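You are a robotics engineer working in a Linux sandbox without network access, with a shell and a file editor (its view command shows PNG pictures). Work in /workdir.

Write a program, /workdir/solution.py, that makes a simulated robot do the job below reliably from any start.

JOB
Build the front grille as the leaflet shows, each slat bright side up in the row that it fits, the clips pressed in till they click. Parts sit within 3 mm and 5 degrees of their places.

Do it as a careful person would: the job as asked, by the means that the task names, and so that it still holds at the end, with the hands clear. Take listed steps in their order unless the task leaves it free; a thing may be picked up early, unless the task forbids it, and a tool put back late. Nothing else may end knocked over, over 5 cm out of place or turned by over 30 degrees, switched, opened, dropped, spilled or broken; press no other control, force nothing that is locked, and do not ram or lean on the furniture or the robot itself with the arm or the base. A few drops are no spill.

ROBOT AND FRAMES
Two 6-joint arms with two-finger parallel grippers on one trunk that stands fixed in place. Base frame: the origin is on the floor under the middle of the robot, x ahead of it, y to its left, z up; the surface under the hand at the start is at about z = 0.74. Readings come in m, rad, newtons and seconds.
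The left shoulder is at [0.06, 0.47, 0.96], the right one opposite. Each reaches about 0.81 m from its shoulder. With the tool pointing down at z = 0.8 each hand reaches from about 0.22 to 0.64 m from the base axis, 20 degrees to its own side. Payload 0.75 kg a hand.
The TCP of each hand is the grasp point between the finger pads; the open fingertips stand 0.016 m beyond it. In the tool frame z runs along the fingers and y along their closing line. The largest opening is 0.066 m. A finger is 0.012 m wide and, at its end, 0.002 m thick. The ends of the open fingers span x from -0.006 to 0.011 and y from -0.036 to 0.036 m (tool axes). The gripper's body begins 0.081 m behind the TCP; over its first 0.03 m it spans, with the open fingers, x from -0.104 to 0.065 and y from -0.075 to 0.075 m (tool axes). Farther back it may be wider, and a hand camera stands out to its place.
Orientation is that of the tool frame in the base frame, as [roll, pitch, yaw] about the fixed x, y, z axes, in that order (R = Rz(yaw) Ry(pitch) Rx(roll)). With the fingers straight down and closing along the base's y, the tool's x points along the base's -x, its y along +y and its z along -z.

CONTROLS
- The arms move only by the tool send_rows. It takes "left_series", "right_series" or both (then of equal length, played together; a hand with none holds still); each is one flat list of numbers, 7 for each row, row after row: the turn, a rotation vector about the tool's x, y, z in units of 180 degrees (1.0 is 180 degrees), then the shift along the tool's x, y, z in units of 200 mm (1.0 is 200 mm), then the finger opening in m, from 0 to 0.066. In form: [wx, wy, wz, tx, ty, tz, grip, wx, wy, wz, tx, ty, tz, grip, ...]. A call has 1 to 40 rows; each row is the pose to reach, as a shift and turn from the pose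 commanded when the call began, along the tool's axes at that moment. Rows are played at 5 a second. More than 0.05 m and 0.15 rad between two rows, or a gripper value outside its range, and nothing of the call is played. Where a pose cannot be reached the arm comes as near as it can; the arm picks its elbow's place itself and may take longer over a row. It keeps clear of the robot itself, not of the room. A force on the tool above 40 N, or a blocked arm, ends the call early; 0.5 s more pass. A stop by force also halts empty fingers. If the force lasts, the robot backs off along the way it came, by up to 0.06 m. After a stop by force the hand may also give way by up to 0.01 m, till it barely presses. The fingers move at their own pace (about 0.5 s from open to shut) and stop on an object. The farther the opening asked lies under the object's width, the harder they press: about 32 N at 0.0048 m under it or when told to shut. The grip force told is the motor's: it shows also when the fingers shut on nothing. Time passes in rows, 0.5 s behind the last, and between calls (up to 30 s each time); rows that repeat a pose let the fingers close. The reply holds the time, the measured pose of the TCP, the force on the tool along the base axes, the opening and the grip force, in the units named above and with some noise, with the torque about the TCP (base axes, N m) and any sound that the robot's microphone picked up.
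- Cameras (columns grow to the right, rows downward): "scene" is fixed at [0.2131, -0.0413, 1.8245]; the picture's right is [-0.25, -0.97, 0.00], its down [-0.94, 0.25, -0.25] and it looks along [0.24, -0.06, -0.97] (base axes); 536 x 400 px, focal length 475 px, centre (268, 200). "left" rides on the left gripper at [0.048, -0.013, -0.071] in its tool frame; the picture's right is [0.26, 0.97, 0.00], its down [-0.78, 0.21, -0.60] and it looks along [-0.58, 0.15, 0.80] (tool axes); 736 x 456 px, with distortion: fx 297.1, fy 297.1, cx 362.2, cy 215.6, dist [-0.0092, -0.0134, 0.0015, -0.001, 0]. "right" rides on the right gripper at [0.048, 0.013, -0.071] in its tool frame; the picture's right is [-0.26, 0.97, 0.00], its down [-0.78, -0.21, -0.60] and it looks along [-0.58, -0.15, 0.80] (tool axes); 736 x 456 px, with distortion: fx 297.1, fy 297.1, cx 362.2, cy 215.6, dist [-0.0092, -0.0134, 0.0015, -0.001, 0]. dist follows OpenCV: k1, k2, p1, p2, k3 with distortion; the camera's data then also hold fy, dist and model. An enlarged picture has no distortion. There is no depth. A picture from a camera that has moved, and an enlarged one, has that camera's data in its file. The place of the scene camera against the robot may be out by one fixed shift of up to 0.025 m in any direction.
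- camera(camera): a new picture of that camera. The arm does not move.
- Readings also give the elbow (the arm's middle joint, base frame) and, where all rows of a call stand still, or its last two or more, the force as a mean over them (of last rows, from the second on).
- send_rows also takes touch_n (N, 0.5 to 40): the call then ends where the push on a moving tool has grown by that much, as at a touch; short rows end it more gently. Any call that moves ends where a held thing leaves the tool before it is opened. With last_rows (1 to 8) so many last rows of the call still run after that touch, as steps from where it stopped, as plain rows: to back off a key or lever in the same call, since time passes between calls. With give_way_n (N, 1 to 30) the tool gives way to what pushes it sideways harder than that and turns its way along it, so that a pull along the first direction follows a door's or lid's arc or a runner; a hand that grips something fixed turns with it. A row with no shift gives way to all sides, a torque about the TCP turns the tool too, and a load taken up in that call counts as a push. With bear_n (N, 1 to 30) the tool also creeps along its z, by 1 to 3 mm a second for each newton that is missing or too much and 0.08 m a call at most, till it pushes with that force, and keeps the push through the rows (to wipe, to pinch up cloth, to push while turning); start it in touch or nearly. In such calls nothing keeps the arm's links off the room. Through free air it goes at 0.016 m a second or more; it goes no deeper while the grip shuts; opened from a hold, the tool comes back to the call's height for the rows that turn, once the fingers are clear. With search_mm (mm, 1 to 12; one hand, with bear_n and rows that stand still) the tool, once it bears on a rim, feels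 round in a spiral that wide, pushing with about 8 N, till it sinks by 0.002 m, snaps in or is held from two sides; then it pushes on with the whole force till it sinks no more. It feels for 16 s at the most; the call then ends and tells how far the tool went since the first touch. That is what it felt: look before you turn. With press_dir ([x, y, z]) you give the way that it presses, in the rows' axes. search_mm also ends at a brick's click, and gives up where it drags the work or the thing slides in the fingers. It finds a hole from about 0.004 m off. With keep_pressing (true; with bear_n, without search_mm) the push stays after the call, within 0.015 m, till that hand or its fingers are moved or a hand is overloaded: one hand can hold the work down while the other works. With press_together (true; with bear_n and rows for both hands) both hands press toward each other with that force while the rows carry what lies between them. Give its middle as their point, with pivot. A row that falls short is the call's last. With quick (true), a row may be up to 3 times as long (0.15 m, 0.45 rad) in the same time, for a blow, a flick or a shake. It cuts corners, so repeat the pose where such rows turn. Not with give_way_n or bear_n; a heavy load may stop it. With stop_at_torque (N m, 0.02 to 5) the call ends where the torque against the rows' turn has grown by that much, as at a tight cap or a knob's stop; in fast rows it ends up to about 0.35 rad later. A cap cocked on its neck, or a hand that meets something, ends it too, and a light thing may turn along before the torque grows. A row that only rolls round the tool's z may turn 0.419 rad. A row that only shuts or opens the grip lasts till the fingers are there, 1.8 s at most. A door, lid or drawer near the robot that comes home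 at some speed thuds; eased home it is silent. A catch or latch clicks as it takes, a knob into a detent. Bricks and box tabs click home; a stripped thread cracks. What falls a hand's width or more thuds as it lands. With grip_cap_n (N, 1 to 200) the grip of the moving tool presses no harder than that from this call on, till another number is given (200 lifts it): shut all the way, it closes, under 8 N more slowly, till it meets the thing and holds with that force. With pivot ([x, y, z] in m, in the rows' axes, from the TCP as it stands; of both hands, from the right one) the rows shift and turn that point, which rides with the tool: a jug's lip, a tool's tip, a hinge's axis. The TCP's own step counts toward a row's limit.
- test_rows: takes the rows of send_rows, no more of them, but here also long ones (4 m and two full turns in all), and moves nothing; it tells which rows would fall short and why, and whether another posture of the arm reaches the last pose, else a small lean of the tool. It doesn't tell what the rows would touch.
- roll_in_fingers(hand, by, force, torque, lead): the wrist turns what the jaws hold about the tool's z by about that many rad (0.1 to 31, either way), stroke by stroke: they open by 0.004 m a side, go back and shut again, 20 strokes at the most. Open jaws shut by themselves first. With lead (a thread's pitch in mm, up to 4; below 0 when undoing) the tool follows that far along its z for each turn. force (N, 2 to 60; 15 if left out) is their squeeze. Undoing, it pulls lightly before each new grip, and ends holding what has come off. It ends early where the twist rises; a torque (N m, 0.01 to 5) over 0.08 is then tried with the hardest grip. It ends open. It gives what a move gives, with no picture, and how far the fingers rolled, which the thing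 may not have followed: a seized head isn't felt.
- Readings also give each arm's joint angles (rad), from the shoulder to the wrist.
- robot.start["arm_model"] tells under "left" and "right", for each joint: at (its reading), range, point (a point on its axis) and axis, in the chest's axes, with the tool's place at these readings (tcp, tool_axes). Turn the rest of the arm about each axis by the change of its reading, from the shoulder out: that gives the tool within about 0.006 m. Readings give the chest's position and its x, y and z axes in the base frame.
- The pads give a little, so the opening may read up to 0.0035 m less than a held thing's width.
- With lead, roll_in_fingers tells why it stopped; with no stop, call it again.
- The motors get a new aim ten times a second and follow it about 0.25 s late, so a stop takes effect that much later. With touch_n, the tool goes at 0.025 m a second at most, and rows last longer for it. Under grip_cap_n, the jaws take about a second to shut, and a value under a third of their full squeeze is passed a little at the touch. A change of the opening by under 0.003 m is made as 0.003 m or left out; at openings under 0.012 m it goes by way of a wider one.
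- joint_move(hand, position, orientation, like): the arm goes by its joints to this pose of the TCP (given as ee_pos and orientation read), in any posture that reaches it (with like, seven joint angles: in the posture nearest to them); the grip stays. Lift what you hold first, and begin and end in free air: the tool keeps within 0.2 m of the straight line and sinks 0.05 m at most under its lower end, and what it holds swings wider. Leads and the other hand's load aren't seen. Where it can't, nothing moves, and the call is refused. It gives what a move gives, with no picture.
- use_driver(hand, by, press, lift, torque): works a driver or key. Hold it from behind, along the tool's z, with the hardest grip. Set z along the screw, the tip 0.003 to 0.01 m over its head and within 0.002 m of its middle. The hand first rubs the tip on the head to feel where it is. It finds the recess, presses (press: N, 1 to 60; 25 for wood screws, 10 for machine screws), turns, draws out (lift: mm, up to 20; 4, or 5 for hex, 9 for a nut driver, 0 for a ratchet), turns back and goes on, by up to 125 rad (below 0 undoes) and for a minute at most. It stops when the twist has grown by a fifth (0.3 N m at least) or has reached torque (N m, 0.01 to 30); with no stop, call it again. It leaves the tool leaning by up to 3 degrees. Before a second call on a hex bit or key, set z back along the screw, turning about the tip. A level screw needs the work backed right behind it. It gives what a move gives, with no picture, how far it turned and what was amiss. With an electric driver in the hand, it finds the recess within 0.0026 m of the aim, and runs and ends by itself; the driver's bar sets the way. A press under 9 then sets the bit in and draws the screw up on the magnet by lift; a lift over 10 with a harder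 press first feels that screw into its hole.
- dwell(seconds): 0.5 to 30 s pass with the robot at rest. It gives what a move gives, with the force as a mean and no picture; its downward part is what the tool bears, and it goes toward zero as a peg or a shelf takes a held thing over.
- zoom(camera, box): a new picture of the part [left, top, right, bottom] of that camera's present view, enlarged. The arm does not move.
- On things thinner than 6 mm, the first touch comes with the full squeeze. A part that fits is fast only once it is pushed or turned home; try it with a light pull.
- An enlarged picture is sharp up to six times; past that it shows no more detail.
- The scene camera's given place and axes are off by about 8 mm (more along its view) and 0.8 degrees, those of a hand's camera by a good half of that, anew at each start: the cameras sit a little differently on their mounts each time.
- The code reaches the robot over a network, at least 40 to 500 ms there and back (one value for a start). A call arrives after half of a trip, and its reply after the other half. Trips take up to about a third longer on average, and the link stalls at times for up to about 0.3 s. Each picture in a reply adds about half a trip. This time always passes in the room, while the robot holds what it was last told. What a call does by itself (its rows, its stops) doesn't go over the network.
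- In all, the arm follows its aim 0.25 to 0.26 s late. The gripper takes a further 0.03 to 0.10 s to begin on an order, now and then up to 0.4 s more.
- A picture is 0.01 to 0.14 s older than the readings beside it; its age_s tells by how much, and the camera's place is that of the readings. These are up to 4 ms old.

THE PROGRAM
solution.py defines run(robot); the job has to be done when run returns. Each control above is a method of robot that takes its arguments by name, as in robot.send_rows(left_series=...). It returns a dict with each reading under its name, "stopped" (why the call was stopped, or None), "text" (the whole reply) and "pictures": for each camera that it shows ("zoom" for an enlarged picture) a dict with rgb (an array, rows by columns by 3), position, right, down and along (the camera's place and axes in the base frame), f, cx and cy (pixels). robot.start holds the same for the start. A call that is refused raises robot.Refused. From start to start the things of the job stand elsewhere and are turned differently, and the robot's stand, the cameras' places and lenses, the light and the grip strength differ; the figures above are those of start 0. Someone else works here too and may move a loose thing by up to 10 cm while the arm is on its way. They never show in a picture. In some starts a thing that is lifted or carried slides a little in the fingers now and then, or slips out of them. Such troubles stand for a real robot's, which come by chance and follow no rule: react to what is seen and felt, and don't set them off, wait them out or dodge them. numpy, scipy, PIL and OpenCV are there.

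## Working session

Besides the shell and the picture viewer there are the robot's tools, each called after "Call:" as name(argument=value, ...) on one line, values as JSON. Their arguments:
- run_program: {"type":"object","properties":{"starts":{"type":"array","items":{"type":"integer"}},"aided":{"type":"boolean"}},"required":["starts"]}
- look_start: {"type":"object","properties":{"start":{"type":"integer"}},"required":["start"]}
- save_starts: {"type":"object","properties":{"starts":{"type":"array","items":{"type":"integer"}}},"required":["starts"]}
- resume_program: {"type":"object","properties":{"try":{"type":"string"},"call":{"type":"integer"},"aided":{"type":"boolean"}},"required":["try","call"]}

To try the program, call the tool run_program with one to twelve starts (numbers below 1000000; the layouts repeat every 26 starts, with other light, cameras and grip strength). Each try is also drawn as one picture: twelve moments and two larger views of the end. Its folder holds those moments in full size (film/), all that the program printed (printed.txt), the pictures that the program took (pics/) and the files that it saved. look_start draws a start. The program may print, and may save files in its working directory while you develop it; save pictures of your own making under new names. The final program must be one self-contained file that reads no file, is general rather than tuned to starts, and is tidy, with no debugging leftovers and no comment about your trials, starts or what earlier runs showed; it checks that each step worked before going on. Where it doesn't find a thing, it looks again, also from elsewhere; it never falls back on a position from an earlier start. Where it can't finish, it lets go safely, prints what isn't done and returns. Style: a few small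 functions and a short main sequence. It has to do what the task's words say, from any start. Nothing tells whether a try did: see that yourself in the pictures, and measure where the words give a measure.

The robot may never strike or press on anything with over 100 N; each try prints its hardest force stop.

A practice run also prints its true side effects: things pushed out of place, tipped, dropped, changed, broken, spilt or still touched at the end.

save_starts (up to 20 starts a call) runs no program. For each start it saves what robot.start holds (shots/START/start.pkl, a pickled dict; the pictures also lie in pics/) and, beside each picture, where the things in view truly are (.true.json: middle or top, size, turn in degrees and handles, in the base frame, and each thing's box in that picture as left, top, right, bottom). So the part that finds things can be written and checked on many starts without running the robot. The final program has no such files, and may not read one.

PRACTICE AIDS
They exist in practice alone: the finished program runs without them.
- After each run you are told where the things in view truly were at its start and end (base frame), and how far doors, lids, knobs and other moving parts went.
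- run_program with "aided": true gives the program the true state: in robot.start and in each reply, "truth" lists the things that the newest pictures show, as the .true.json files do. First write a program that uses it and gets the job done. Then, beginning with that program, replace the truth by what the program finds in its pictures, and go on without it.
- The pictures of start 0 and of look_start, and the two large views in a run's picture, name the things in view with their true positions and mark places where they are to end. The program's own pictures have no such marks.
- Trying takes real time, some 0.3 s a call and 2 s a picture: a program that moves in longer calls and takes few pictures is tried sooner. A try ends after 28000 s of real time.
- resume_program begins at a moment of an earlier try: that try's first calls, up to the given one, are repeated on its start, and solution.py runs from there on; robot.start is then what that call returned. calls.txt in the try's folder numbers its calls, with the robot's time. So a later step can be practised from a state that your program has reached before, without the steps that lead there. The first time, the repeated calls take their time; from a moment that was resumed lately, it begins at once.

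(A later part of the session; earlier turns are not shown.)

```bash
cd /workdir && cat src/d_calibrate.py src/e_parts.py
```

```text
# ---------------------------------------------------------------- calibration

FRAME_OUTLINE = np.array([[191.5, 99.5], [-191.5, 99.5], [-148, -99.5], [148, -99.5]]) / 1000
FRAME_HEIGHT, FLOOR = 0.029, 0.004
CELL = np.array([0.009715, 0.00865])
FIRST_CELL = -CELL / [2, 3]
GAZE = pose(turn=-0.26 * Y)


def frame_edges(view, T):
    return silhouette(view, T, [prism(FRAME_OUTLINE, 0, FRAME_HEIGHT)])


def nearest_cell(points):
    """The honeycomb's lattice vectors nearest to the given ones."""
    row = np.round(points[..., 1] / CELL[1])
    column = np.round(points[..., 0] / CELL[0] - row / 2) + row / 2
    return np.stack([column, row], axis=-1) * CELL


def find_cells(view, frame, threshold):
    """The middles of the honeycomb's cells in the frame's axes, as the view's pose has them."""
    pixel, half, corner = 0.0005, 12, np.array([-0.2, -0.12])
    patch = grid([-half * pixel] * 2, [(half + 0.5) * pixel] * 2, 0, pixel)[..., :2]
    sides = np.abs((patch - nearest_cell(patch)) @ circle(1, 6).T).max(axis=2)
    cell = cv2.GaussianBlur(np.float32(np.clip((sides - 0.0039) / pixel, 0, 1)), (0, 0), 1.2)
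    floor = view.sample(np.log(view.light + 8), view.project(apply(frame, grid(corner, -corner, FLOOR, pixel))))
    score = cv2.matchTemplate(cv2.GaussianBlur(np.nan_to_num(floor), (0, 0), 0.7), cell, cv2.TM_CCOEFF_NORMED)
    peaks = (score == cv2.dilate(score, np.ones((11, 11)))) & (score > threshold) & (score < 0.999)
    v, u = np.array(np.nonzero(peaks[1:-1, 1:-1])) + 1
    before, after = np.c_[score[v, u - 1], score[v - 1, u]], np.c_[score[v, u + 1], score[v + 1, u]]
    fine = 0.5 * (after - before) / (2 * score[v, u, None] - before - after + 1e-9)
    return corner + (np.c_[u, v] + fine + half) * pixel


def link_cells(cells):
    """The largest patch of neighbouring cells, and where each lies in an exact lattice."""
    steps = nearest_cell(circle(CELL[0], 6))
    gaps, neighbours = cKDTree(cells).query(cells[:, None] + steps)
    best, left = {}, set(range(len(cells)))
    while len(left) > len(best):
        queue = [left.pop()]
        patch = {queue[0]: np.zeros(2)}
        for i in queue:
            for step, gap, j in zip(steps, gaps[i], neighbours[i]):
                if gap < 0.0022 and j in left:
                    left.remove(j)
                    queue.append(j)
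                    patch[j] = patch[i] + step
        best = max(best, patch, key=len)
    seen, exact = cells[list(best)], np.array(list(best.values()))
    return seen, exact + nearest_cell((seen - exact).mean(axis=0) - FIRST_CELL) + FIRST_CELL


def aim_by_honeycomb(view, frame):
    """Corrects the view's pose, up to whole cells; tells whether that worked."""
    def on_floor(cells):
        return apply(frame, np.insert(cells, 2, FLOOR, axis=1))

    def misses(step):
        view.T = stepped(start, step)
        return (view.project(on_floor(exact)) - pixels).ravel()

    for threshold in (0.45, 0.65, 0.7):
        cells = find_cells(view, frame, threshold)
        if len(cells) < 50:
            return False
        seen, exact = link_cells(cells)
        start, pixels = view.T, view.project(on_floor(seen))
        step = least_squares(misses, np.zeros(6), loss="soft_l1", f_scale=0.3, x_scale=0.01).x
        miss = np.median(np.abs(misses(step)))
    return len(seen) >= 50 and miss < 0.15


def fit_arm(arm, views, level_weight):
    """Fits the joint offsets, the base and the camera's mount to the measured camera poses."""
    spread = np.r_[[0.1] * 6, 0.03, 0.03, 0.01, 0.02, 0.02, 0.04, [0.02] * 6]
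    weights = np.r_[level_weight, level_weight, 1, 0.25, 0.25, 0.25] / 0.0002

    def misses(x):
        offsets, base, step = (x * spread).reshape(3, 6)
        arm.offsets, arm.mount = offsets, stepped(arm.given_mount, step)
        arm.base = stepped(pose(arm.shoulder), base) @ pose(-arm.shoulder)
        return np.array([step_to(arm.tool(view.q) @ arm.mount, view.T) * weights for view in views])

    x = least_squares(lambda x: np.r_[misses(x).ravel(), x], np.zeros(18), loss="soft_l1", f_scale=2).x
    return np.abs(misses(x)).max(axis=1)


def finger_edges(view, _):
    """The straight edges of both fingertips that the hand's camera sees against the table."""
    corners = np.array([[7.5, 0, 15.7], [-1.5, 0, 15.7], [-17.8, 4.5, -30], [13.5, 13.25, -10], [8.3, 2.1, 15.7]])
    a = corners / 1000 + (view.width / 2 - 0.0001) * Y
    b = a * [1, -1, 1]
    return [*a[[1, 2, 4]], *b[[0, 1, 3]]], [*a[[0, 1, 3]], *b[[1, 2, 4]]]


def viewpoints(arm, frame, count, rng):
    """Well spread arm postures from which the hand's camera sees the honeycomb."""
    postures = []
    for _ in range(1500):
        tilt, spin = rng.uniform(-0.65, 0.65, 2), rng.uniform(-np.pi, np.pi)
        middle = apply(frame, [rng.uniform(-0.05, 0.05), 0, 0])
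        gaze = pose(middle, [*tilt, 0]) @ pose(rng.uniform(0.2, 0.28) * Z, spin * Z) @ DOWN
        T = gaze @ inv(GAZE) @ pose(-arm.mount[:3, 3])
        q = arm.solve(T)
        if q is not None and norm(tilt) < 0.65 and abs(q[5]) < 2.4 and 0.29 < T[0, 3] < 0.55 and T[2, 3] > TABLE + 0.11:
            postures.append(q)
    if len(postures) < count:
        raise Trouble(f"the {arm.side} hand cannot look at the frame")
    postures = np.array(postures)
    scaled = postures / postures.std(axis=0)
    chosen = [0]
    while len(chosen) < count:
        chosen.append(cKDTree(scaled[chosen]).query(scaled)[0].argmax())
    return sorted(postures[chosen], key=lambda q: q[5])


def count_cells(arm, views, frame):
    """Shifts the views by whole cells till they agree with each other and with the frame's outline."""
    def contrast(shift):
        T, total = pose(frame[:3, :2] @ shift) @ frame, 0
        for view, (points, ways) in zip(views, outlines):
            rise = find_edges(view, view.light, apply(T, points), ways @ T[:3, :3].T, 1)[2]
            total += np.clip(rise - 15, 0, 25).sum()
        return total

    misses = [step_to(view.T, arm.tool(view.q) @ arm.mount)[:3] @ frame[:3, :2] for view in views]
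    for view, miss in zip(views, misses):
        view.T = pose(frame[:3, :2] @ nearest_cell(miss - misses[0] + nearest_cell(misses[0]))) @ view.T
    outlines = [along(*frame_edges(view, frame), 0.01) for view in views]
    shifts = np.unique(nearest_cell(grid([-0.06] * 2, [0.06] * 2, 0, 0.004)).reshape(-1, 2), axis=0)
    shift = max(shifts, key=contrast)
    for view in views:
        view.T = pose(-frame[:3, :2] @ shift) @ view.T


def watch_honeycomb(bench, arm, frame):
    """Views of the honeycomb from many postures, each with its camera's pose worked out."""
    views = []
    for q in viewpoints(arm, frame, 11, np.random.default_rng(0)):
        bench.travel(arm, q)
        arm.rest()
        view = arm.look()
        if aim_by_honeycomb(view, frame):
            views.append(view)
    return views


def calibrate(arm, views, frame):
    """Makes the true pose of the arm's camera known against the frame."""
    fit_arm(arm, views, 0)
    views = [arm.unfingered(view) for view in views]
    count_cells(arm, views, frame)
    misses = fit_arm(arm, views, 1)
    LOG('calibrated', arm.side, len(views), misses.round(1))
    return np.median(misses) < 4


def find_fingers(bench, arm):
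    """Makes the fingers' true place known against the hand's camera."""
    spot = pose([0.42, 1.3 * arm.shoulder[1], TABLE + 0.14]) @ DOWN
    bench.travel(arm, arm.solve(spot))
    views = []
    for width in (0.04, OPEN):
        arm.set_grip(width)
        views.append(arm.look((184, 90, 552, 318)))
        views[-1].T = arm.mount
    fingers, share = fit_outline(np.eye(4), views, finger_edges, lambda view: view.light,
                                 [0.001] * 3 + [0.004, 0.004, 0.05], (20, 8, 3, 3), 0.001)
    LOG('fingers', round(share, 2), mm(step_to(np.eye(4), fingers)))
    if share > 0.5:
        arm.tip, arm.mount = fingers, inv(fingers) @ arm.mount
# ---------------------------------------------------------------- finding things

SLAT_LENGTHS = [0.330, 0.318, 0.306, 0.294, 0.282]
SURROUND_OUTER = np.array([[186, 95], [-186, 95], [-145, -95], [145, -95]]) / 1000
SURROUND_INNER = np.array([[155, 75], [-155, 75], [-123, -75], [123, -75]]) / 1000
SURROUND_HEIGHT = 0.015
RAILS = [np.r_[SURROUND_OUTER[[k - 1, k]], SURROUND_INNER[[k, k - 1]]] for k in range(4)]
SURROUND_SOLIDS = [prism(rail, 0, SURROUND_HEIGHT) for rail in RAILS]
CLIP_SOLIDS = [prism(circle(0.0087), 0, 0.0098), prism(circle(0.0031, 8), -0.026, 0)]
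POSTS = 0.055 * np.outer([-1.5, -0.5, 0.5, 1.5], X)
STAND_SOLIDS = [prism(rectangle(0.103, 0.024), 0, 0.003)] + [prism(rectangle(0.0083, 0.0083), 0, 0.034) + p for p in POSTS]
REST_BARS = [rectangle(0.007, 0.095) + [x, 0] for x in (-0.085, 0.085)]
LEAFLET_SOLID = np.array([[x, y, z] for x, z in ((0, 0), (0.193, 0), (0.085, 0.275)) for y in (-0.21, 0.21)])


def spot(view, image, height, cell, polygons, yaws, area=AREA):
    """The score and the pose on the table of the best match for a shape at this height."""
    score, T = next(best_matches(view, image, area, TABLE + height, cell, polygons, yaws, 0.012))
    return score, raised(T, -height)


def off_frame(view):
    return view.warmth + view.light / 2


def spot_frame(view, spread):
    """The frame's pose and the share of its outline that is borne out, for the best of the likely blots."""
    blots = best_matches(view, narrow(view, greyness(view), 0.3), AREA, TABLE + FRAME_HEIGHT / 2, 0.004,
                         [FRAME_OUTLINE], range(0, 360, 3), 0.012)
    guesses = [raised(T, -FRAME_HEIGHT / 2) @ turned(Z, spin) for _, T in itertools.islice(blots, 3) for spin in (0, 180)]
    return max((fit_outline(T, [view], frame_edges, off_frame, spread, (14, 6, 3, 3)) for T in guesses), key=lambda fit: fit[1])


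def fit_stand(views, T, reach):
    return fit_outline(T, views, lambda view, T: silhouette(view, T, STAND_SOLIDS), lambda view: -view.warmth,
                       [0.003, 0.003, 0, 0, 0, 0.03], (reach, 3, 2), 0.002)[0]


def spot_stand(view):
    image = np.clip(4 * yellowness(view) - 1.6, 0, 1)
    score, T = spot(view, image, 0.005, 0.002, [STAND_SOLIDS[0][:4, :2]], range(0, 180, 3))
    return score, fit_stand([view], T, 5)


def spot_rest(view):
    image = np.clip(np.nan_to_num(view.warmth) / usual(view, view.warmth) - 1, 0, 0.3) / 0.3
    return spot(view, image * (yellowness(view) < 0.55), 0.012, 0.002, REST_BARS, range(0, 180, 3))


def spot_leaflet(view, frame):
    """The leaflet's front edge beyond the frame, with table before it and paper behind it."""
    pale = np.clip(1.6 - 2 * yellowness(view) / usual(view, yellowness(view)), 0, 1)
    image, options = pale - narrow(view, pale, 0.05), []
    for yaw in range(-40, 41, 2):
        spots = apply(pose([0.72, 0, TABLE]) @ turned(Z, yaw), grid([-0.3, -0.7], [0.3, 0.7], 0, 0.004))
        strips = cv2.blur(np.nan_to_num(view.sample(image, view.project(spots))), (5, 105))
        rise = np.roll(strips, -3, axis=1) - np.roll(strips, 3, axis=1)
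        score = (rise - spots[..., 0] + 0.7) * (abs(spots[..., :2] - [0.74, frame[1, 3]]) < [0.12, 0.25]).all(axis=2)
        options.append((score.max(), pose(spots.reshape(-1, 3)[score.argmax()]) @ turned(Z, yaw)))
    return max(options, key=lambda option: option[0])


def spot_surround(view):
    return spot(view, narrow(view, greyness(view), 0.07), SURROUND_HEIGHT, 0.004, RAILS, range(0, 360, 3))


def spot_slats(view, area=AREA):
    """Rough poses and lengths of the grey bars in a view."""
    image, steps, found = narrow(view, greyness(view), 0.05), np.arange(-0.25, 0.25, 0.001), []
    for score, T in best_matches(view, image, area, TABLE + 0.024, 0.002, [rectangle(0.13, 0.004)],
                                 np.arange(0, 180, 1.5), min(0.02, 0.012 / view.T[2, 2] ** 2)):
        if score < 0.3:
            return found
        lines = apply(T, np.outer(steps, X) + 0.003 * np.outer([-1, 0, 1], Y)[:, None])
        bare = steps[~(view.sample(image, view.project(lines)).max(axis=0) > 0.5)]
        start, end = bare[bare < 0].max(initial=-1), bare[bare >= 0].min(initial=1)
        if 0.2 < end - start < 0.4:
            found.append((T @ pose((start + end) / 2 * X), end - start))


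def spot_clips(view):
    """Rough places of small black things: those that stand free, then those next to what is blanked out."""
    for blank in (1, 0):
        image = narrow(view, np.nan_to_num(blackness(view), nan=blank), 0.04) * np.isfinite(view.light)
        matches = best_matches(view, image, AREA, TABLE + 0.02, 0.002, [circle(0.007)], [0], 0.014)
        yield from ((T[:3, 3], not blank) for score, T in itertools.islice(matches, 6) if score > 0.45 and T[0, 3] > 0.24)


def end_choices(views, T, width):
    """For each height, where the top of a bar along T's x axis may end, and how well that stands out in the views."""
    def mean(x, y, long, wide):
        blurred = cv2.blur(colour, (round(long / cell) | 1, round(wide / cell) | 1))
        return np.roll(blurred, (-round(y / cell), -round(x / cell)), (0, 1))

    cell = 0.0004
    for height in np.arange(-0.018, 0.0201, 0.001):
        spots, scores = apply(T, grid([0.1, -0.018], [0.2, 0.018], height, cell)), []
        for view in views:
            colour = view.sample(view.colour, view.project(spots))
            hidden, colour = np.isnan(colour[..., 0]), np.nan_to_num(colour)
            inside = mean(-0.007, 0, 0.01, width - 0.001)
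            left, right = (norm(inside - mean(-0.007, side * (width / 2 + 0.0012), 0.01, 0.002), axis=2) for side in (1, -1))
            edge = norm(mean(-0.0008, 0, 0.0012, width - 0.002) - mean(0.0008, 0, 0.0012, width - 0.002), axis=2)
            scores.append(np.where(cv2.dilate(np.uint8(hidden), np.ones((5, 9))), -9, (left * right * edge ** 2) ** (1 / 8)))
        total, spots = np.mean(scores, axis=0)[26:-26, 32:-8], spots[26:-26, 32:-8]
        yield total.max(), spots.reshape(-1, 3)[total.argmax()]


def bar_ends(views, T, width):
    """The scores and places of both ends of the bar's top; in doubt, the bar lies level."""
    pairs = itertools.product(*(end_choices(views, T @ turned(Z, way), width) for way in (180, 0)))
    (a, start), (b, end) = max(pairs, key=lambda pair: pair[0][0] + pair[1][0] - 12 * abs(pair[0][1] - pair[1][1])[2])
    return np.array([a, b]), start, end


def measure_slat(views, T):
    """The pose and the nominal length of the slat whose top is near T; None if the views show none."""
    def shine(across):
        line = apply(T, np.outer(np.linspace(-0.1, 0.1, 20), X) + across * Y)
        return np.nanmedian([view.sample(view.light, view.project(line)[None]) / usual(view, view.light) for view in views])

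    for view in views:
        view.colour = np.dstack([0.4 * view.light, view.warmth])
    (scores, start, end), wide = bar_ends(views, T, 0.01), bar_ends(views, T, 0.016)
    T, roll, depth = axes_along((start + end) / 2, end - start), 0, 0.007
    LOG('shine', round(shine(0), 2), np.round([*scores, *wide[0]], 1))
    if shine(0) < 0.4:
        roll, depth = 180, 0.008
        if wide[0].sum() > scores.sum() - 0.5:
            scores, start, end = wide
            T, depth = axes_along((start + end) / 2, end - start), 0.005
            roll = 90 * np.sign(shine(-0.006) - shine(0.006))
    misses = np.abs(np.array(SLAT_LENGTHS) - 0.003 - norm(end - start))
    LOG('slat', mm(norm(end - start)), roll, mm(T[2, 3] - TABLE), mm(T[2, 0]))
    if misses.min() < 0.005 and scores.min() > 3.3:
        return T @ pose(-depth * Z) @ turned(X, roll), SLAT_LENGTHS[misses.argmin()]


def surround_edges(*_):
    outer, inner = (np.insert(corners, 2, SURROUND_HEIGHT, axis=1) for corners in (SURROUND_OUTER[::-1], SURROUND_INNER))
    return np.r_[outer, inner], np.r_[np.roll(outer, -1, axis=0), np.roll(inner, -1, axis=0)]


def clip_edges(view, T):
    return silhouette(view, T, [CLIP_SOLIDS[0], CLIP_SOLIDS[1] * [1, 1, 0.8] - 0.005 * Z])


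def redness(view):
    return view.rgb[..., 0]


def measure_clips(views, near):
    """The poses of the clips around a point, the nearest first."""
    def black(points, radius):
        shades, seen = [], 0
        for view in views:
            size, pixels = 1 + int(2 * radius * view.f / norm(view.T[:3, 3] - near)), view.project(points)
            shades.append(view.sample(cv2.blur(np.nan_to_num(blackness(view), nan=0.8), (size, size)), pixels))
            seen += np.isfinite(view.sample(view.light, pixels))
        shades = np.nan_to_num(shades)
        return (shades.min(axis=0) + shades.mean(axis=0)) / 2 * (seen >= 2)

    def fit(guess, outline, tilt):
        return fit_outline(guess @ pose(-0.005 * Z), views, outline, redness, [0.003] * 3 + [tilt, tilt, 0], (8, 4, 3, 3), 0.0015)

    spots = np.vstack([grid(near[:2] - 0.045, near[:2] + 0.045, TABLE + z, 0.0015) for z in np.arange(0.006, 0.044, 0.002)])
    scores, clips = black(spots, 0.007), []
    while scores.max() > 0.6:
        head = spots.reshape(-1, 3)[scores.argmax()]
        if head[2] > TABLE + 0.028:
            T, share = fit(pose(head), lambda view, T: silhouette(view, T, CLIP_SOLIDS[:1]), 0)
            if abs(T[2, 3] - TABLE - 0.0335) < 0.003:
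                T[2, 3] = TABLE + 0.0365
        else:
            lying = [pose(head) @ turned(Z, yaw) @ turned(Y, 80) for yaw in range(0, 360, 5)]
            shanks = np.array([apply(T, np.outer(np.linspace(-0.029, -0.009, 9), Z)) for T in lying])
            T, share = max(fit(lying[black(shanks, 0.002).mean(axis=1).argmax()], clip_edges, 0.15),
                           fit(pose(head) @ DOWN, clip_edges, 0.03), key=lambda option: option[1])
        LOG('clip', round(scores.max(), 2), round(share, 2), mm(T[:3, 3] - [0, 0, TABLE]), T[:3, 2].round(2))
        if share > 0.28 and share + scores.max() > 1.22:
            clips.append(axes_along(T[:3, 3], -T[:3, 2]) @ turned(Y, -90) if abs(T[2, 2]) < 0.9 else T)
        scores[norm(spots[..., :2] - head[:2], axis=-1) < 0.016] = 0
    return sorted(clips, key=lambda T: norm(T[:2, 3] - near[:2]))


def measure_held(view, tool, held):
    """Where a clip lies in the fingers, from a side view; None if the view does not show it."""
    def match(image, polygons, cell, yaws):
        return next(best_matches(view, image, np.array([[-0.06] * 2, [0.06] * 2]), 0, cell, polygons, yaws, 0.002))

    low, high = np.percentile(redness(view), (3, 70))
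    dark, side = np.clip(1 - 2 * (redness(view) - low) / (high - low), -0.5, 0.5), turned(X, 90)
    view.T = inv(tool @ side) @ view.T
    clear, fingers = match(dark, [FINGER_SIDE], 0.0002, np.arange(-3, 3.1, 0.5))
    view.T = inv(fingers) @ view.T
    dark[np.isnan(view.without(inv(side), finger_solids(0.01), 2).light)] = 0
    head = side @ pose(apply(inv(side) @ held, 0.005 * Z) * [1, 1, 0])
    shapes = [apply(inv(head) @ held, solid)[:, :2] for solid in CLIP_SOLIDS]
    shapes = [shape[ConvexHull(shape).vertices] for shape in shapes]
    rough = np.degrees(yaw_of(match(dark, shapes, 0.0006, range(0, 360, 4))[1]))
    score, seen = match(dark, shapes, 0.0002, rough + np.arange(-4, 4.1, 0.5))
    LOG('held', round(clear, 2), round(score, 2), mm(step_to(inv(side) @ head, seen)[:2]), round(np.degrees(yaw_of(seen))), mm(fingers[:2, 3]))
    if clear > 0.55 and score > 0.35 and norm(apply(side, seen[:3, 3]) - TIP) < 0.03:
        return side @ seen @ inv(head) @ held
```

```bash
cd /workdir && cat src/f_bench.py src/g_plan.py
```

```text
# ---------------------------------------------------------------- moving about

LIFT = 0.07
TABLE_TOP = Body([box([-1, -2, 0], [2, 2, TABLE])])
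PLATFORM = Body([box([-1, -2, 0], [0.19, 2, 0.9])])
SLAT_GAZES = [pose(-0.055 * X), pose(0.055 * X)]
WIDE_GAZES = [pose(0.04 * Y) @ turned(X, -8), pose(-0.04 * Y) @ turned(X, 8)]
HAND_BOXES = np.array([[[-20, -76, -98], [20, 76, -70]], [[-40, -30, -200], [32, 30, -88]],
                       [[18, -26, -92], [65, 26, -68]], [[-118, -27, -137], [-38, 27, -92]]]) / 1000


@functools.lru_cache(maxsize=None)
def hand_body(width):
    return Body(finger_solids(width) + [box(*corners) for corners in HAND_BOXES])


def carried(arm, T):
    """The hand at T and what it holds, each with its pose."""
    return [(hand_body(round(arm.width, 3)), T)] + ([(arm.load.body, T @ inv(arm.grasp.pose))] if arm.load else [])


def gaps(bodies, things):
    return np.array([min(gap(*body, *thing) for body in bodies) for thing in things])


class Bench:
    """Both arms, the cameras, and the things on the table, each a body with its pose."""

    def __init__(self, robot):
        self.robot, self.things = robot, {}
        self.arms = [Arm(robot, side) for side in ("left", "right")]
        self.scene_pose = camera_pose(robot.start["pictures"]["scene"])
        self.frame, self.grille = None, [prism(FRAME_OUTLINE, 0, FRAME_HEIGHT)]
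        self.scene = self.earlier = self.stray = self.stand_home = None
        for arm in self.arms:
            arm.jump(arm.parked)

    def other(self, arm):
        return self.arms[arm is self.arms[0]]

    def clicks(self):
        return sum(arm.clicks for arm in self.arms)

    def obstacles(self):
        return [*self.things.values(), (PLATFORM, np.eye(4))]

    def walls(self):
        """What a hand in transit has to keep clear of: everything low counts as a raised table."""
        leaflet = [self.things["leaflet"]] if "leaflet" in self.things else []
        return [(TABLE_TOP, pose(0.04 * Z)), (PLATFORM, np.eye(4))] + leaflet

    def travel(self, arm, q):
        """Takes the arm to q, by a higher and nearer way where the straight one is not free."""
        if q is None:
            raise Trouble(f"a pose is out of the {arm.side} arm's reach")
        if arm.lost:
            with contextlib.suppress(self.robot.Refused):
                arm.jump(arm.goal)
        things, ends = self.walls() + carried(self.other(arm), self.other(arm).tool()), [arm.tool(arm.goal), arm.tool(q)]
        needed = np.min([gaps(carried(arm, T), things) for T in ends], axis=0).clip(max=0.025) - 0.002
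        best = -0.012, None
        for rise, back in ((0, 0), (0.04, 0.01), (0.08, 0.04), (0.14, 0.02), (0.06, 0.1), (0.14, 0.1), (0.2, 0.15)):
            vias = [arm.solve(pose(rise * Z + back * unit((arm.shoulder - T[:3, 3]) * [1, 1, 0])) @ T) for T in ends]
            stops = [arm.goal] + [via for via in vias if via is not None and rise] + [q]
            path = [row for a, b in zip(stops, stops[1:]) for row in arm.swing(a, b)]
            spare = min((gaps(carried(arm, arm.tool(row)), things) - needed).min() for row in path)
            best = max(best, (spare, path), key=lambda option: option[0])
            if spare >= 0:
                break
        if rise: LOG('travel', arm.side, rise, back, round(best[0], 4))
        if best[1] is None:
            raise Trouble(f"there is no free way for the {arm.side} arm")
        if not arm.follow(best[1]):
            raise Trouble(f"the {arm.side} arm was stopped: {arm.reply['stopped']}")

    def park(self, *arms):
        for arm in arms:
            if norm(arm.goal - arm.parked) > 0.01:
                self.travel(arm, arm.parked)

    def eye_posture(self, arm, eye, gaze):
        """The posture in which the camera is at eye, whose z axis lies this far off the fingers' way."""
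        return arm.solve(eye @ DOWN @ turned(Y, gaze) @ pose(-arm.mount[:3, 3]))

    def is_free(self, arm, q):
        return gaps([(hand_body(OPEN), arm.tool(q))], self.walls()).min() > 0.012

    def look_from(self, arm, q):
        self.park(self.other(arm))
        arm.grip = OPEN
        self.travel(arm, q)
        arm.rest()
        return arm.unfingered(arm.look())

    def look_across(self, T, distance, shifts):
        """Views from above with T's x axis across the picture, one for each shift; the hand leans if it must."""
        point = T[:3, 3]
        arms = sorted(self.arms, key=lambda arm: norm(arm.shoulder - point))
        for lean, arm in itertools.product(np.arange(0, 0.8, 0.07), arms):
            above = pose(point, lean * unit(np.cross(point - arm.shoulder, Z))) @ pose(turn=yaw_of(T) * Z)
            paths = [[self.eye_posture(arm, above @ shift @ turned(Z, spin) @ pose(distance * Z), 15) for shift in shifts]
                     for spin in (90, -90)]
            paths = [path for path in paths if all(q is not None and self.is_free(arm, q) for q in path)]
            if paths:
                return [self.look_from(arm, q) for q in min(paths, key=lambda path: abs(path[0][5] - arm.goal[5]))]
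        LOG('cannot look at', point)
        return []

    def look_around(self, point, count=3):
        """Close views of a point, from directions that differ as much as the arms allow."""
        def cost(option):
            arm, q, way, strain = option
            likeness = sum(max(0, 0.55 - norm(way - other)) for _, _, other, _ in chosen)
            effort = (arm is not chosen[-1][0]) + 0.15 * norm(q - chosen[-1][1]) if chosen else 0
            return strain + 12 * likeness + effort

        options, chosen, grille = [], [], Body(self.grille)
        for arm, tilt, way, spin, gaze in itertools.product(self.arms, (17, 30, 42), range(0, 360, 30), range(0, 360, 45), (15, 33)):
            eye = pose(point) @ turned(Z, way) @ turned(Y, tilt) @ turned(Z, spin) @ pose(0.17 * Z)
            q = self.eye_posture(arm, eye, gaze)
            if q is not None:
                hidden = max(0, 0.006 - grille.distance(apply(inv(self.frame), np.linspace(point, eye[:3, 3], 30))))
                options.append((arm, q, eye[:3, 2], tilt / 20 + gaze / 40 + 5 * max(0, 0.9 - q[2]) + 400 * hidden))
        for _ in range(count):
            chosen += itertools.islice((option for option in sorted(options, key=cost) if self.is_free(*option[:2])), 1)
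        LOG('around', *['%s %s %.1f %.2f;' % (a.side[0], w.round(2), s, q[2]) for a, q, w, s in chosen])
        return [self.look_from(arm, q) for arm, q, _, _ in sorted(chosen, key=lambda option: option[0].side)]

    def side_views(self, arm):
        """Enlarged views by the scene camera of the fingers from the side, against the bare table."""
        scene, options = self.scene, []
        points = grid([0.36, -0.6], [0.53, 0.61], TABLE + 0.19, 0.08).reshape(-1, 3)
        around = scene.project(points[:, None] + grid([-0.05] * 2, [0.05] * 2, 0, 0.005).reshape(-1, 3))
        clutter = np.nan_to_num(scene.sample(blackness(scene), around), nan=1).mean(axis=1)
        for (point, share), spin, side in itertools.product(zip(points, clutter), range(0, 360, 20), (90, -90)):
            q = arm.solve(axes_along(point, scene.T[:3, 3] - point) @ turned(X, spin) @ turned(Z, side))
            if q is not None:
                options.append((10 * share ** 0.5 + 0.4 * norm(q - arm.goal) + 5 * max(0, q[4] - 1.5), q))
        self.park(self.other(arm))
        options.sort(key=lambda option: option[0])
        for _, q in options:
            if norm(q - arm.goal) > 0.6 and self.is_free(arm, q):
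                self.travel(arm, q)
                arm.rest()
                size = np.array(scene.light.shape[::-1]) / 2
                middle = np.clip(scene.project(arm.tool()[:3, 3]) / 2, size / 11, size * 10 / 11)
                window = np.r_[middle - size / 12, middle + size / 12].round()
                yield View(self.robot.zoom(camera="scene", box=window.tolist())["pictures"]["zoom"], scene.T)

    def overview(self):
        """The scene camera's whole view, put together from four enlarged quarters."""
        self.park(*self.arms)
        height, width = (size // 2 for size in self.robot.start["pictures"]["scene"]["rgb"].shape[:2])
        quarters = [self.robot.zoom(camera="scene", box=[x, y, x + width, y + height])["pictures"]["zoom"]
                    for y in (0, height) for x in (0, width)]
        a, b, c, d = (quarter["rgb"] for quarter in quarters)
        return View(dict(quarters[0], rgb=np.vstack([np.hstack([a, b]), np.hstack([c, d])])), self.scene_pose)

    def sightings(self):
        """The scene camera's view and then, for as long as more are asked for, the hands' views.

        The leaflet is blanked out, and so is the grille, but for what has changed on it since the step began.
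        """
        def blanked(view, keep=False):
            view = view.without(self.frame, self.grille, 1, keep)
            return view.without(self.things["leaflet"][1], [LEAFLET_SOLID], 1) if "leaflet" in self.things else view

        self.scene = self.overview()
        self.earlier = self.earlier or self.scene
        if self.note_things(self.scene):
            self.measure_frame(self.look_across(self.frame, 0.27, SLAT_GAZES))
        yield blanked(self.scene, changes(self.scene, self.earlier))
        for y in sorted(np.arange(-0.6, 0.61, 0.12), key=abs):
            yield from map(blanked, self.look_across(pose([0.48, y, TABLE]), 0.33, [np.eye(4)]))

    def measure_frame(self, views):
        """Takes the frame's place from the views, and brings each of them into line with it."""
        def fit(views):
            return fit_outline(self.frame, views, frame_edges, off_frame, [0.004, 0.004, 0, 0, 0, 0.02], (9, 4, 3, 3))

        frame, share = fit(views)
        LOG('frame', round(share, 2), mm(step_to(self.frame, frame)[[0, 1, 5]]))
        if share > 0.5:
            self.frame = frame
            for view in views:
                view.T = frame @ inv(fit([view])[0]) @ view.T

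    def measure_stand(self, views):
        if "stand" in self.things:
            body, T = self.things["stand"]
            self.things["stand"] = body, fit_stand(views, T, 9)

    def note_things(self, view):
        """Notes where the larger things stand that a hand may meet; tells whether the frame has moved."""
        frame, share = spot_frame(view, [0.01, 0.01, 0, 0, 0, 0.05])
        moved = share > 0.5 and norm(step_to(self.frame, frame) * [1, 1, 0, 0, 0, 0.15]) > 0.005
        if moved:
            LOG('frame moved', mm(step_to(self.frame, frame)))
            self.frame = frame
        found = {"stand": (spot_stand(view), STAND_SOLIDS), "leaflet": (spot_leaflet(view, self.frame), [LEAFLET_SOLID]),
                 "rest": (spot_rest(view), [prism(bar, 0, 0.012) for bar in REST_BARS])}
        LOG('things', round(share, 2), mm(step_to(self.frame, frame)[[0, 1, 5]]), np.round([v[0][0] for v in found.values()], 2))
        self.things = {name: (Body(solids), T) for name, ((score, T), solids) in found.items() if score > 0.15}
        return moved

    def set_up(self):
        """Ties the scene camera and both arms to the frame."""
        for _ in range(3):
            scene = self.overview()
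            seen, _ = spot_frame(scene, [0.01, 0.01, 0.03, 0.01, 0.01, 0.05])
            self.frame = frame = pose([*seen[:2, 3], TABLE], yaw_of(seen) * Z)
            self.scene_pose = scene.T = frame @ inv(seen) @ scene.T
            self.note_things(scene)
            views = []
            for arm in self.arms:
                views.append(watch_honeycomb(self, arm, frame))
                self.park(arm)
            if not self.note_things(self.overview()) and all(len(v) >= 7 and calibrate(arm, v, frame) for arm, v in zip(self.arms, views)):
                for arm in self.arms:
                    find_fingers(self, arm)
                return
            self.arms = [Arm(self.robot, arm.side) for arm in self.arms]
            for arm in self.arms:
                arm.jump(arm.parked)
        raise Trouble("the arms could not be calibrated on the frame")
# ---------------------------------------------------------------- planning grasps

TIP = np.array([0.0034, 0, 0.0157])
Grasp = collections.namedtuple("Grasp", "pose spot width cost")
Hold = collections.namedtuple("Hold", "arm grasp tool opening cost")


class Part:
    """A kind of part: its body, its grasps, and the turns after which it looks the same."""

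    def __init__(self, solids, spins, entry=0.0, sway=(0, 0)):
        self.body, self.grasps = Body(solids), []
        self.twins = [turned(Z, spin) for spin in spins]
        self.entry, self.sway, self.is_clip = entry, sway, solids is CLIP_SOLIDS

    def add_grasps(self, spot, width, beyond, leans, cost):
        """Grasps that close along the spot's y axis, the fingertips reaching beyond it."""
        for lean in sorted({*leans, *np.negative(leans)}):
            self.grasps.append(Grasp(spot @ turned(Y, lean) @ DOWN @ pose(beyond * Z - TIP), spot[:3, 3], width, cost))


def slat_part(length):
    part = Part([box([-length / 2, -0.005, -0.008], [length / 2, 0.005, 0.008])], (0, 180), 0.016, (0.004, 0.002))
    for x in (0, 0.035, -0.035, 0.07, -0.07):
        part.add_grasps(pose(x * X), 0.01, 0.005, (0, 12, 24, 33), 900 * x * x)
        for roll, width, beyond in ((90, 0.016, 0.0028), (-90, 0.016, 0.0028), (180, 0.01, 0.005)):
            part.add_grasps(pose(x * X) @ turned(X, roll), width, beyond, (0, 12, 24), 900 * x * x)
    return part


def surround_part():
    part = Part(SURROUND_SOLIDS, (0,), 0.007, (0.0025, 0.002))
    for x, y, spin in itertools.product((0, 0.035, -0.035), (0.085, -0.085), (0, 180)):
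        part.add_grasps(pose([x, y, 0.0095]) @ turned(Z, spin), 0.02, 0.0025, (0, 12, 24, 33), 4000 * x * x)
    return part


@functools.lru_cache(maxsize=None)
def clip_part():
    part = Part(CLIP_SOLIDS, range(0, 360, 15), 0.025, (0.0014, 0.0014))
    for lean in (0, 12, 24, 33):
        part.add_grasps(pose((0.004 * np.sin(np.radians(lean)) - 0.0005) * Z), 0.017, 0, [lean], 0)
    part.add_grasps(pose(0.005 * Z), 0.017, 0.004, (42, 53, 65, 77, 90, 103, 113, 122), 1)
    part.add_grasps(pose(0.005 * Z), 0.017, 0.0015, (53, 65, 77, 90, 103), 8)
    part.add_grasps(pose(-0.013 * Z), 0.0066, 0.0045, (77, 90, 103, 113, 122, 140, 160, 180), 0)
    part.add_grasps(pose(-0.019 * Z), 0.0066, 0.003, (45, 60, 68, 90, 103, 113, 122), 3)
    part.add_grasps(pose(0.005 * Z) @ turned(X, 90), 0.0098, -0.002, [0], 3)
    part.add_grasps(pose(-0.009 * Z) @ turned(X, 90), 0.038, 0.0025, [0], 4)
    return part


def stand_part():
    part = Part(STAND_SOLIDS, (0,))
    for post, spin in itertools.product(POSTS, range(0, 360, 90)):
        part.add_grasps(pose(post + 0.029 * Z) @ turned(Z, spin), 0.0166, 0.004, (0, 12, 24, 33, 42), 0)
    return part


def shut_fingertips():
    """A clip whose grasps are touches on the top of its head."""
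    part, top = Part(CLIP_SOLIDS, range(0, 360, 15)), pose(0.0098 * Z)
    part.add_grasps(top, 0, 0, (0, 12, 24, 33), 0)
    for roll in (15, -15, 30, -30):
        part.add_grasps(top @ turned(X, roll), 0, 0, (0, 24), 2)
    return part


def tightness(least_gap):
    return (max(0, 0.004 - least_gap) / 0.0015) ** 2


def crowding(part, T, hold, things):
    """The cost of how close the hand comes to the things, and its open fingers to the part at T."""
    hands = [(hand_body(width), hold.tool) for width in (hold.opening, hold.grasp.width)]
    return tightness(min(*gaps(hands, things + [(TABLE_TOP, pose(-0.002 * Z))]), gap(*hands[0], part.body, T) + 0.002))


def eased(part, T, hold, things):
    """The hold, shifted a little away from what it comes close to."""
    options = [((norm(shift) / 0.002) ** 2, hold._replace(tool=pose(shift) @ hold.tool))
               for shift in grid([-0.002] * 2, [0.0025] * 2, 0, 0.001).reshape(-1, 3)]
    return min(options, key=lambda option: option[0] + crowding(part, T, option[1], things))[1]


def holds(arms, part, T, things, spares, skews=(0 * Z,), held=None):
    """The best way for each arm to have each grasp on a part that lies at T.

    A hand that comes down turned by one of the skews turns the part as it shuts; a wide one may jam.
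    With held, that grasp alone counts, and the joints may come closer to their limits.
    """
    found, leeway = [], LEEWAY / 2 if held else 0
    for arm, grasp in itertools.product(arms, [held] if held else part.grasps):
        options, wide = [], grasp.width > 0.015
        for twin, skew in itertools.product(part.twins, skews):
            spot = apply(T @ twin, grasp.spot)
            tool = pose(spot, skew) @ pose(-spot) @ T @ twin @ grasp.pose
            ends = [arm.solve(raised(tool, height), leeway) if tool[2, 2] < -0.55 else None for height in (-0.005, LIFT)]
            if all(q is not None for q in ends):
                strain = 8 * (1 + tool[2, 2]) + 0.1 * ends[0][5] ** 2
                strain += 30 * max(0, ends[0][1] - 1.14) + 5 * max(0, 0.9 - ends[1][2])
                awry = 10 * norm(skew) + 10 * (wide and skew.any())
                options.append((grasp.cost + strain + awry, tool, grasp.width + norm(skew) * (0.006 if wide else 0.014)))
        best = Hold(arm, grasp, None, None, 40)
        for cost, tool, width in sorted(options, key=lambda option: option[0]):
            for spare in spares:
                extra, opening = 400 * (spares[0] - spare), round(width + spare, 3)
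                if cost + extra < best.cost:
                    hold = Hold(arm, grasp, tool, opening, cost + extra)
                    best = min(best, hold._replace(cost=hold.cost + crowding(part, T, hold, things)), key=lambda h: h.cost)
        if best.tool is not None:
            found.append(best)
    return found


def takes_of(arms, part, T, things):
    lying = part.is_clip and abs(T[2, 2]) < 0.9
    skews = [0.25 * (yaw * Z + tilt * T[:3, 1]) for yaw in range(-3, 4) for tilt in (-1, 0, 1)] if lying else [0 * Z]
    return holds(arms, part, T, things, [0.012, 0.007], skews)


def meeting(bench, part, giver, taker):
    """Where one hand can pass the part to the other: the cost, and the poses of both hands."""
    a, options = giver.grasp.pose, []
    for twin in part.twins:
        b = twin @ taker.grasp.pose
        if -0.75 < a[:3, 2] @ b[:3, 2] < 0.6:
            options.append((2 * abs(a[:3, 1] @ b[:3, 1]), b))
    best = 20, None
    for cost, b in sorted(options, key=lambda option: option[0]):
        if cost >= best[0]:
            break
        cost += tightness(gap(hand_body(round(giver.grasp.width + 0.008, 3)), a,
                              hand_body(round(taker.grasp.width + 0.012, 3)), b) - 0.001)
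        leftward = unit(b[:3, 2] - a[:3, 2]) * np.sign(giver.arm.shoulder[1])
        middle, up = pose((a[:3, 3] + b[:3, 3]) / 2), -unit(a[:3, 2] + b[:3, 2])
        middle[:3, :3] = np.c_[np.cross(leftward, up), leftward, up]
        for pitch, roll, x, y in itertools.product((-15, -45), (0, 20, -20), (0.42, 0.48), (0, 0.08, -0.08)):
            T = pose([x, y, TABLE + 0.18]) @ turned(Y, pitch) @ turned(X, roll) @ inv(middle)
            tools = [(arm, T @ tool @ pose(-back * Z)) for arm, tool in ((giver.arm, a), (taker.arm, b)) for back in (0, 0.06)]
            if cost < best[0] and all(arm.solve(tool) is not None for arm, tool in tools):
                if gaps([(part.body, T)] + [(hand_body(0.03), tool) for _, tool in tools], bench.walls()).min() > 0.02:
                    best = cost, (T @ a, T @ b)
    return best


def plan(bench, part, takes, puts):
    """The cheapest chain of holds from a take, by way of hand-overs, to a put; empty if there is none."""
    def offer(cost, chain):
        put = ends.get((chain[-1].arm, id(chain[-1].grasp)))
        heapq.heappush(queue, (cost + min(put.cost if put else np.inf, 8 + least), next(order), cost, chain))

    ends = {(put.arm, id(put.grasp)): put for put in sorted(puts, key=lambda put: -put.cost)}
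    least, queue, order, reached = min((put.cost for put in puts), default=np.inf), [], itertools.count(), set()
    for take in takes:
        offer(take.cost, [take])
    while queue and queue[0][0] < 120:
        total, _, cost, chain = heapq.heappop(queue)
        key = chain[-1].arm, id(chain[-1].grasp)
        if key in reached:
            continue
        if chain[-1].tool is None:
            extra, tools = meeting(bench, part, *chain[-2:])
            if tools:
                offer(cost + extra, chain[:-1] + [chain[-1]._replace(tool=tools)])
        elif key in ends and cost + ends[key].cost <= total:
            LOG('plan', round(total, 1), *['%s %s %d c%.1f %s;' % (h.arm.side[0], mm(apply(h.grasp.pose, TIP)), np.degrees(np.arccos(-h.grasp.pose[2, 2])), h.cost, h.opening) for h in chain + [ends[key]]])
            return chain + [ends[key]]
        else:
            reached.add(key)
            for grasp in part.grasps:
                offer(cost + 8 + grasp.cost, chain + [Hold(bench.other(key[0]), grasp, None, None, 0)])
    return []
```

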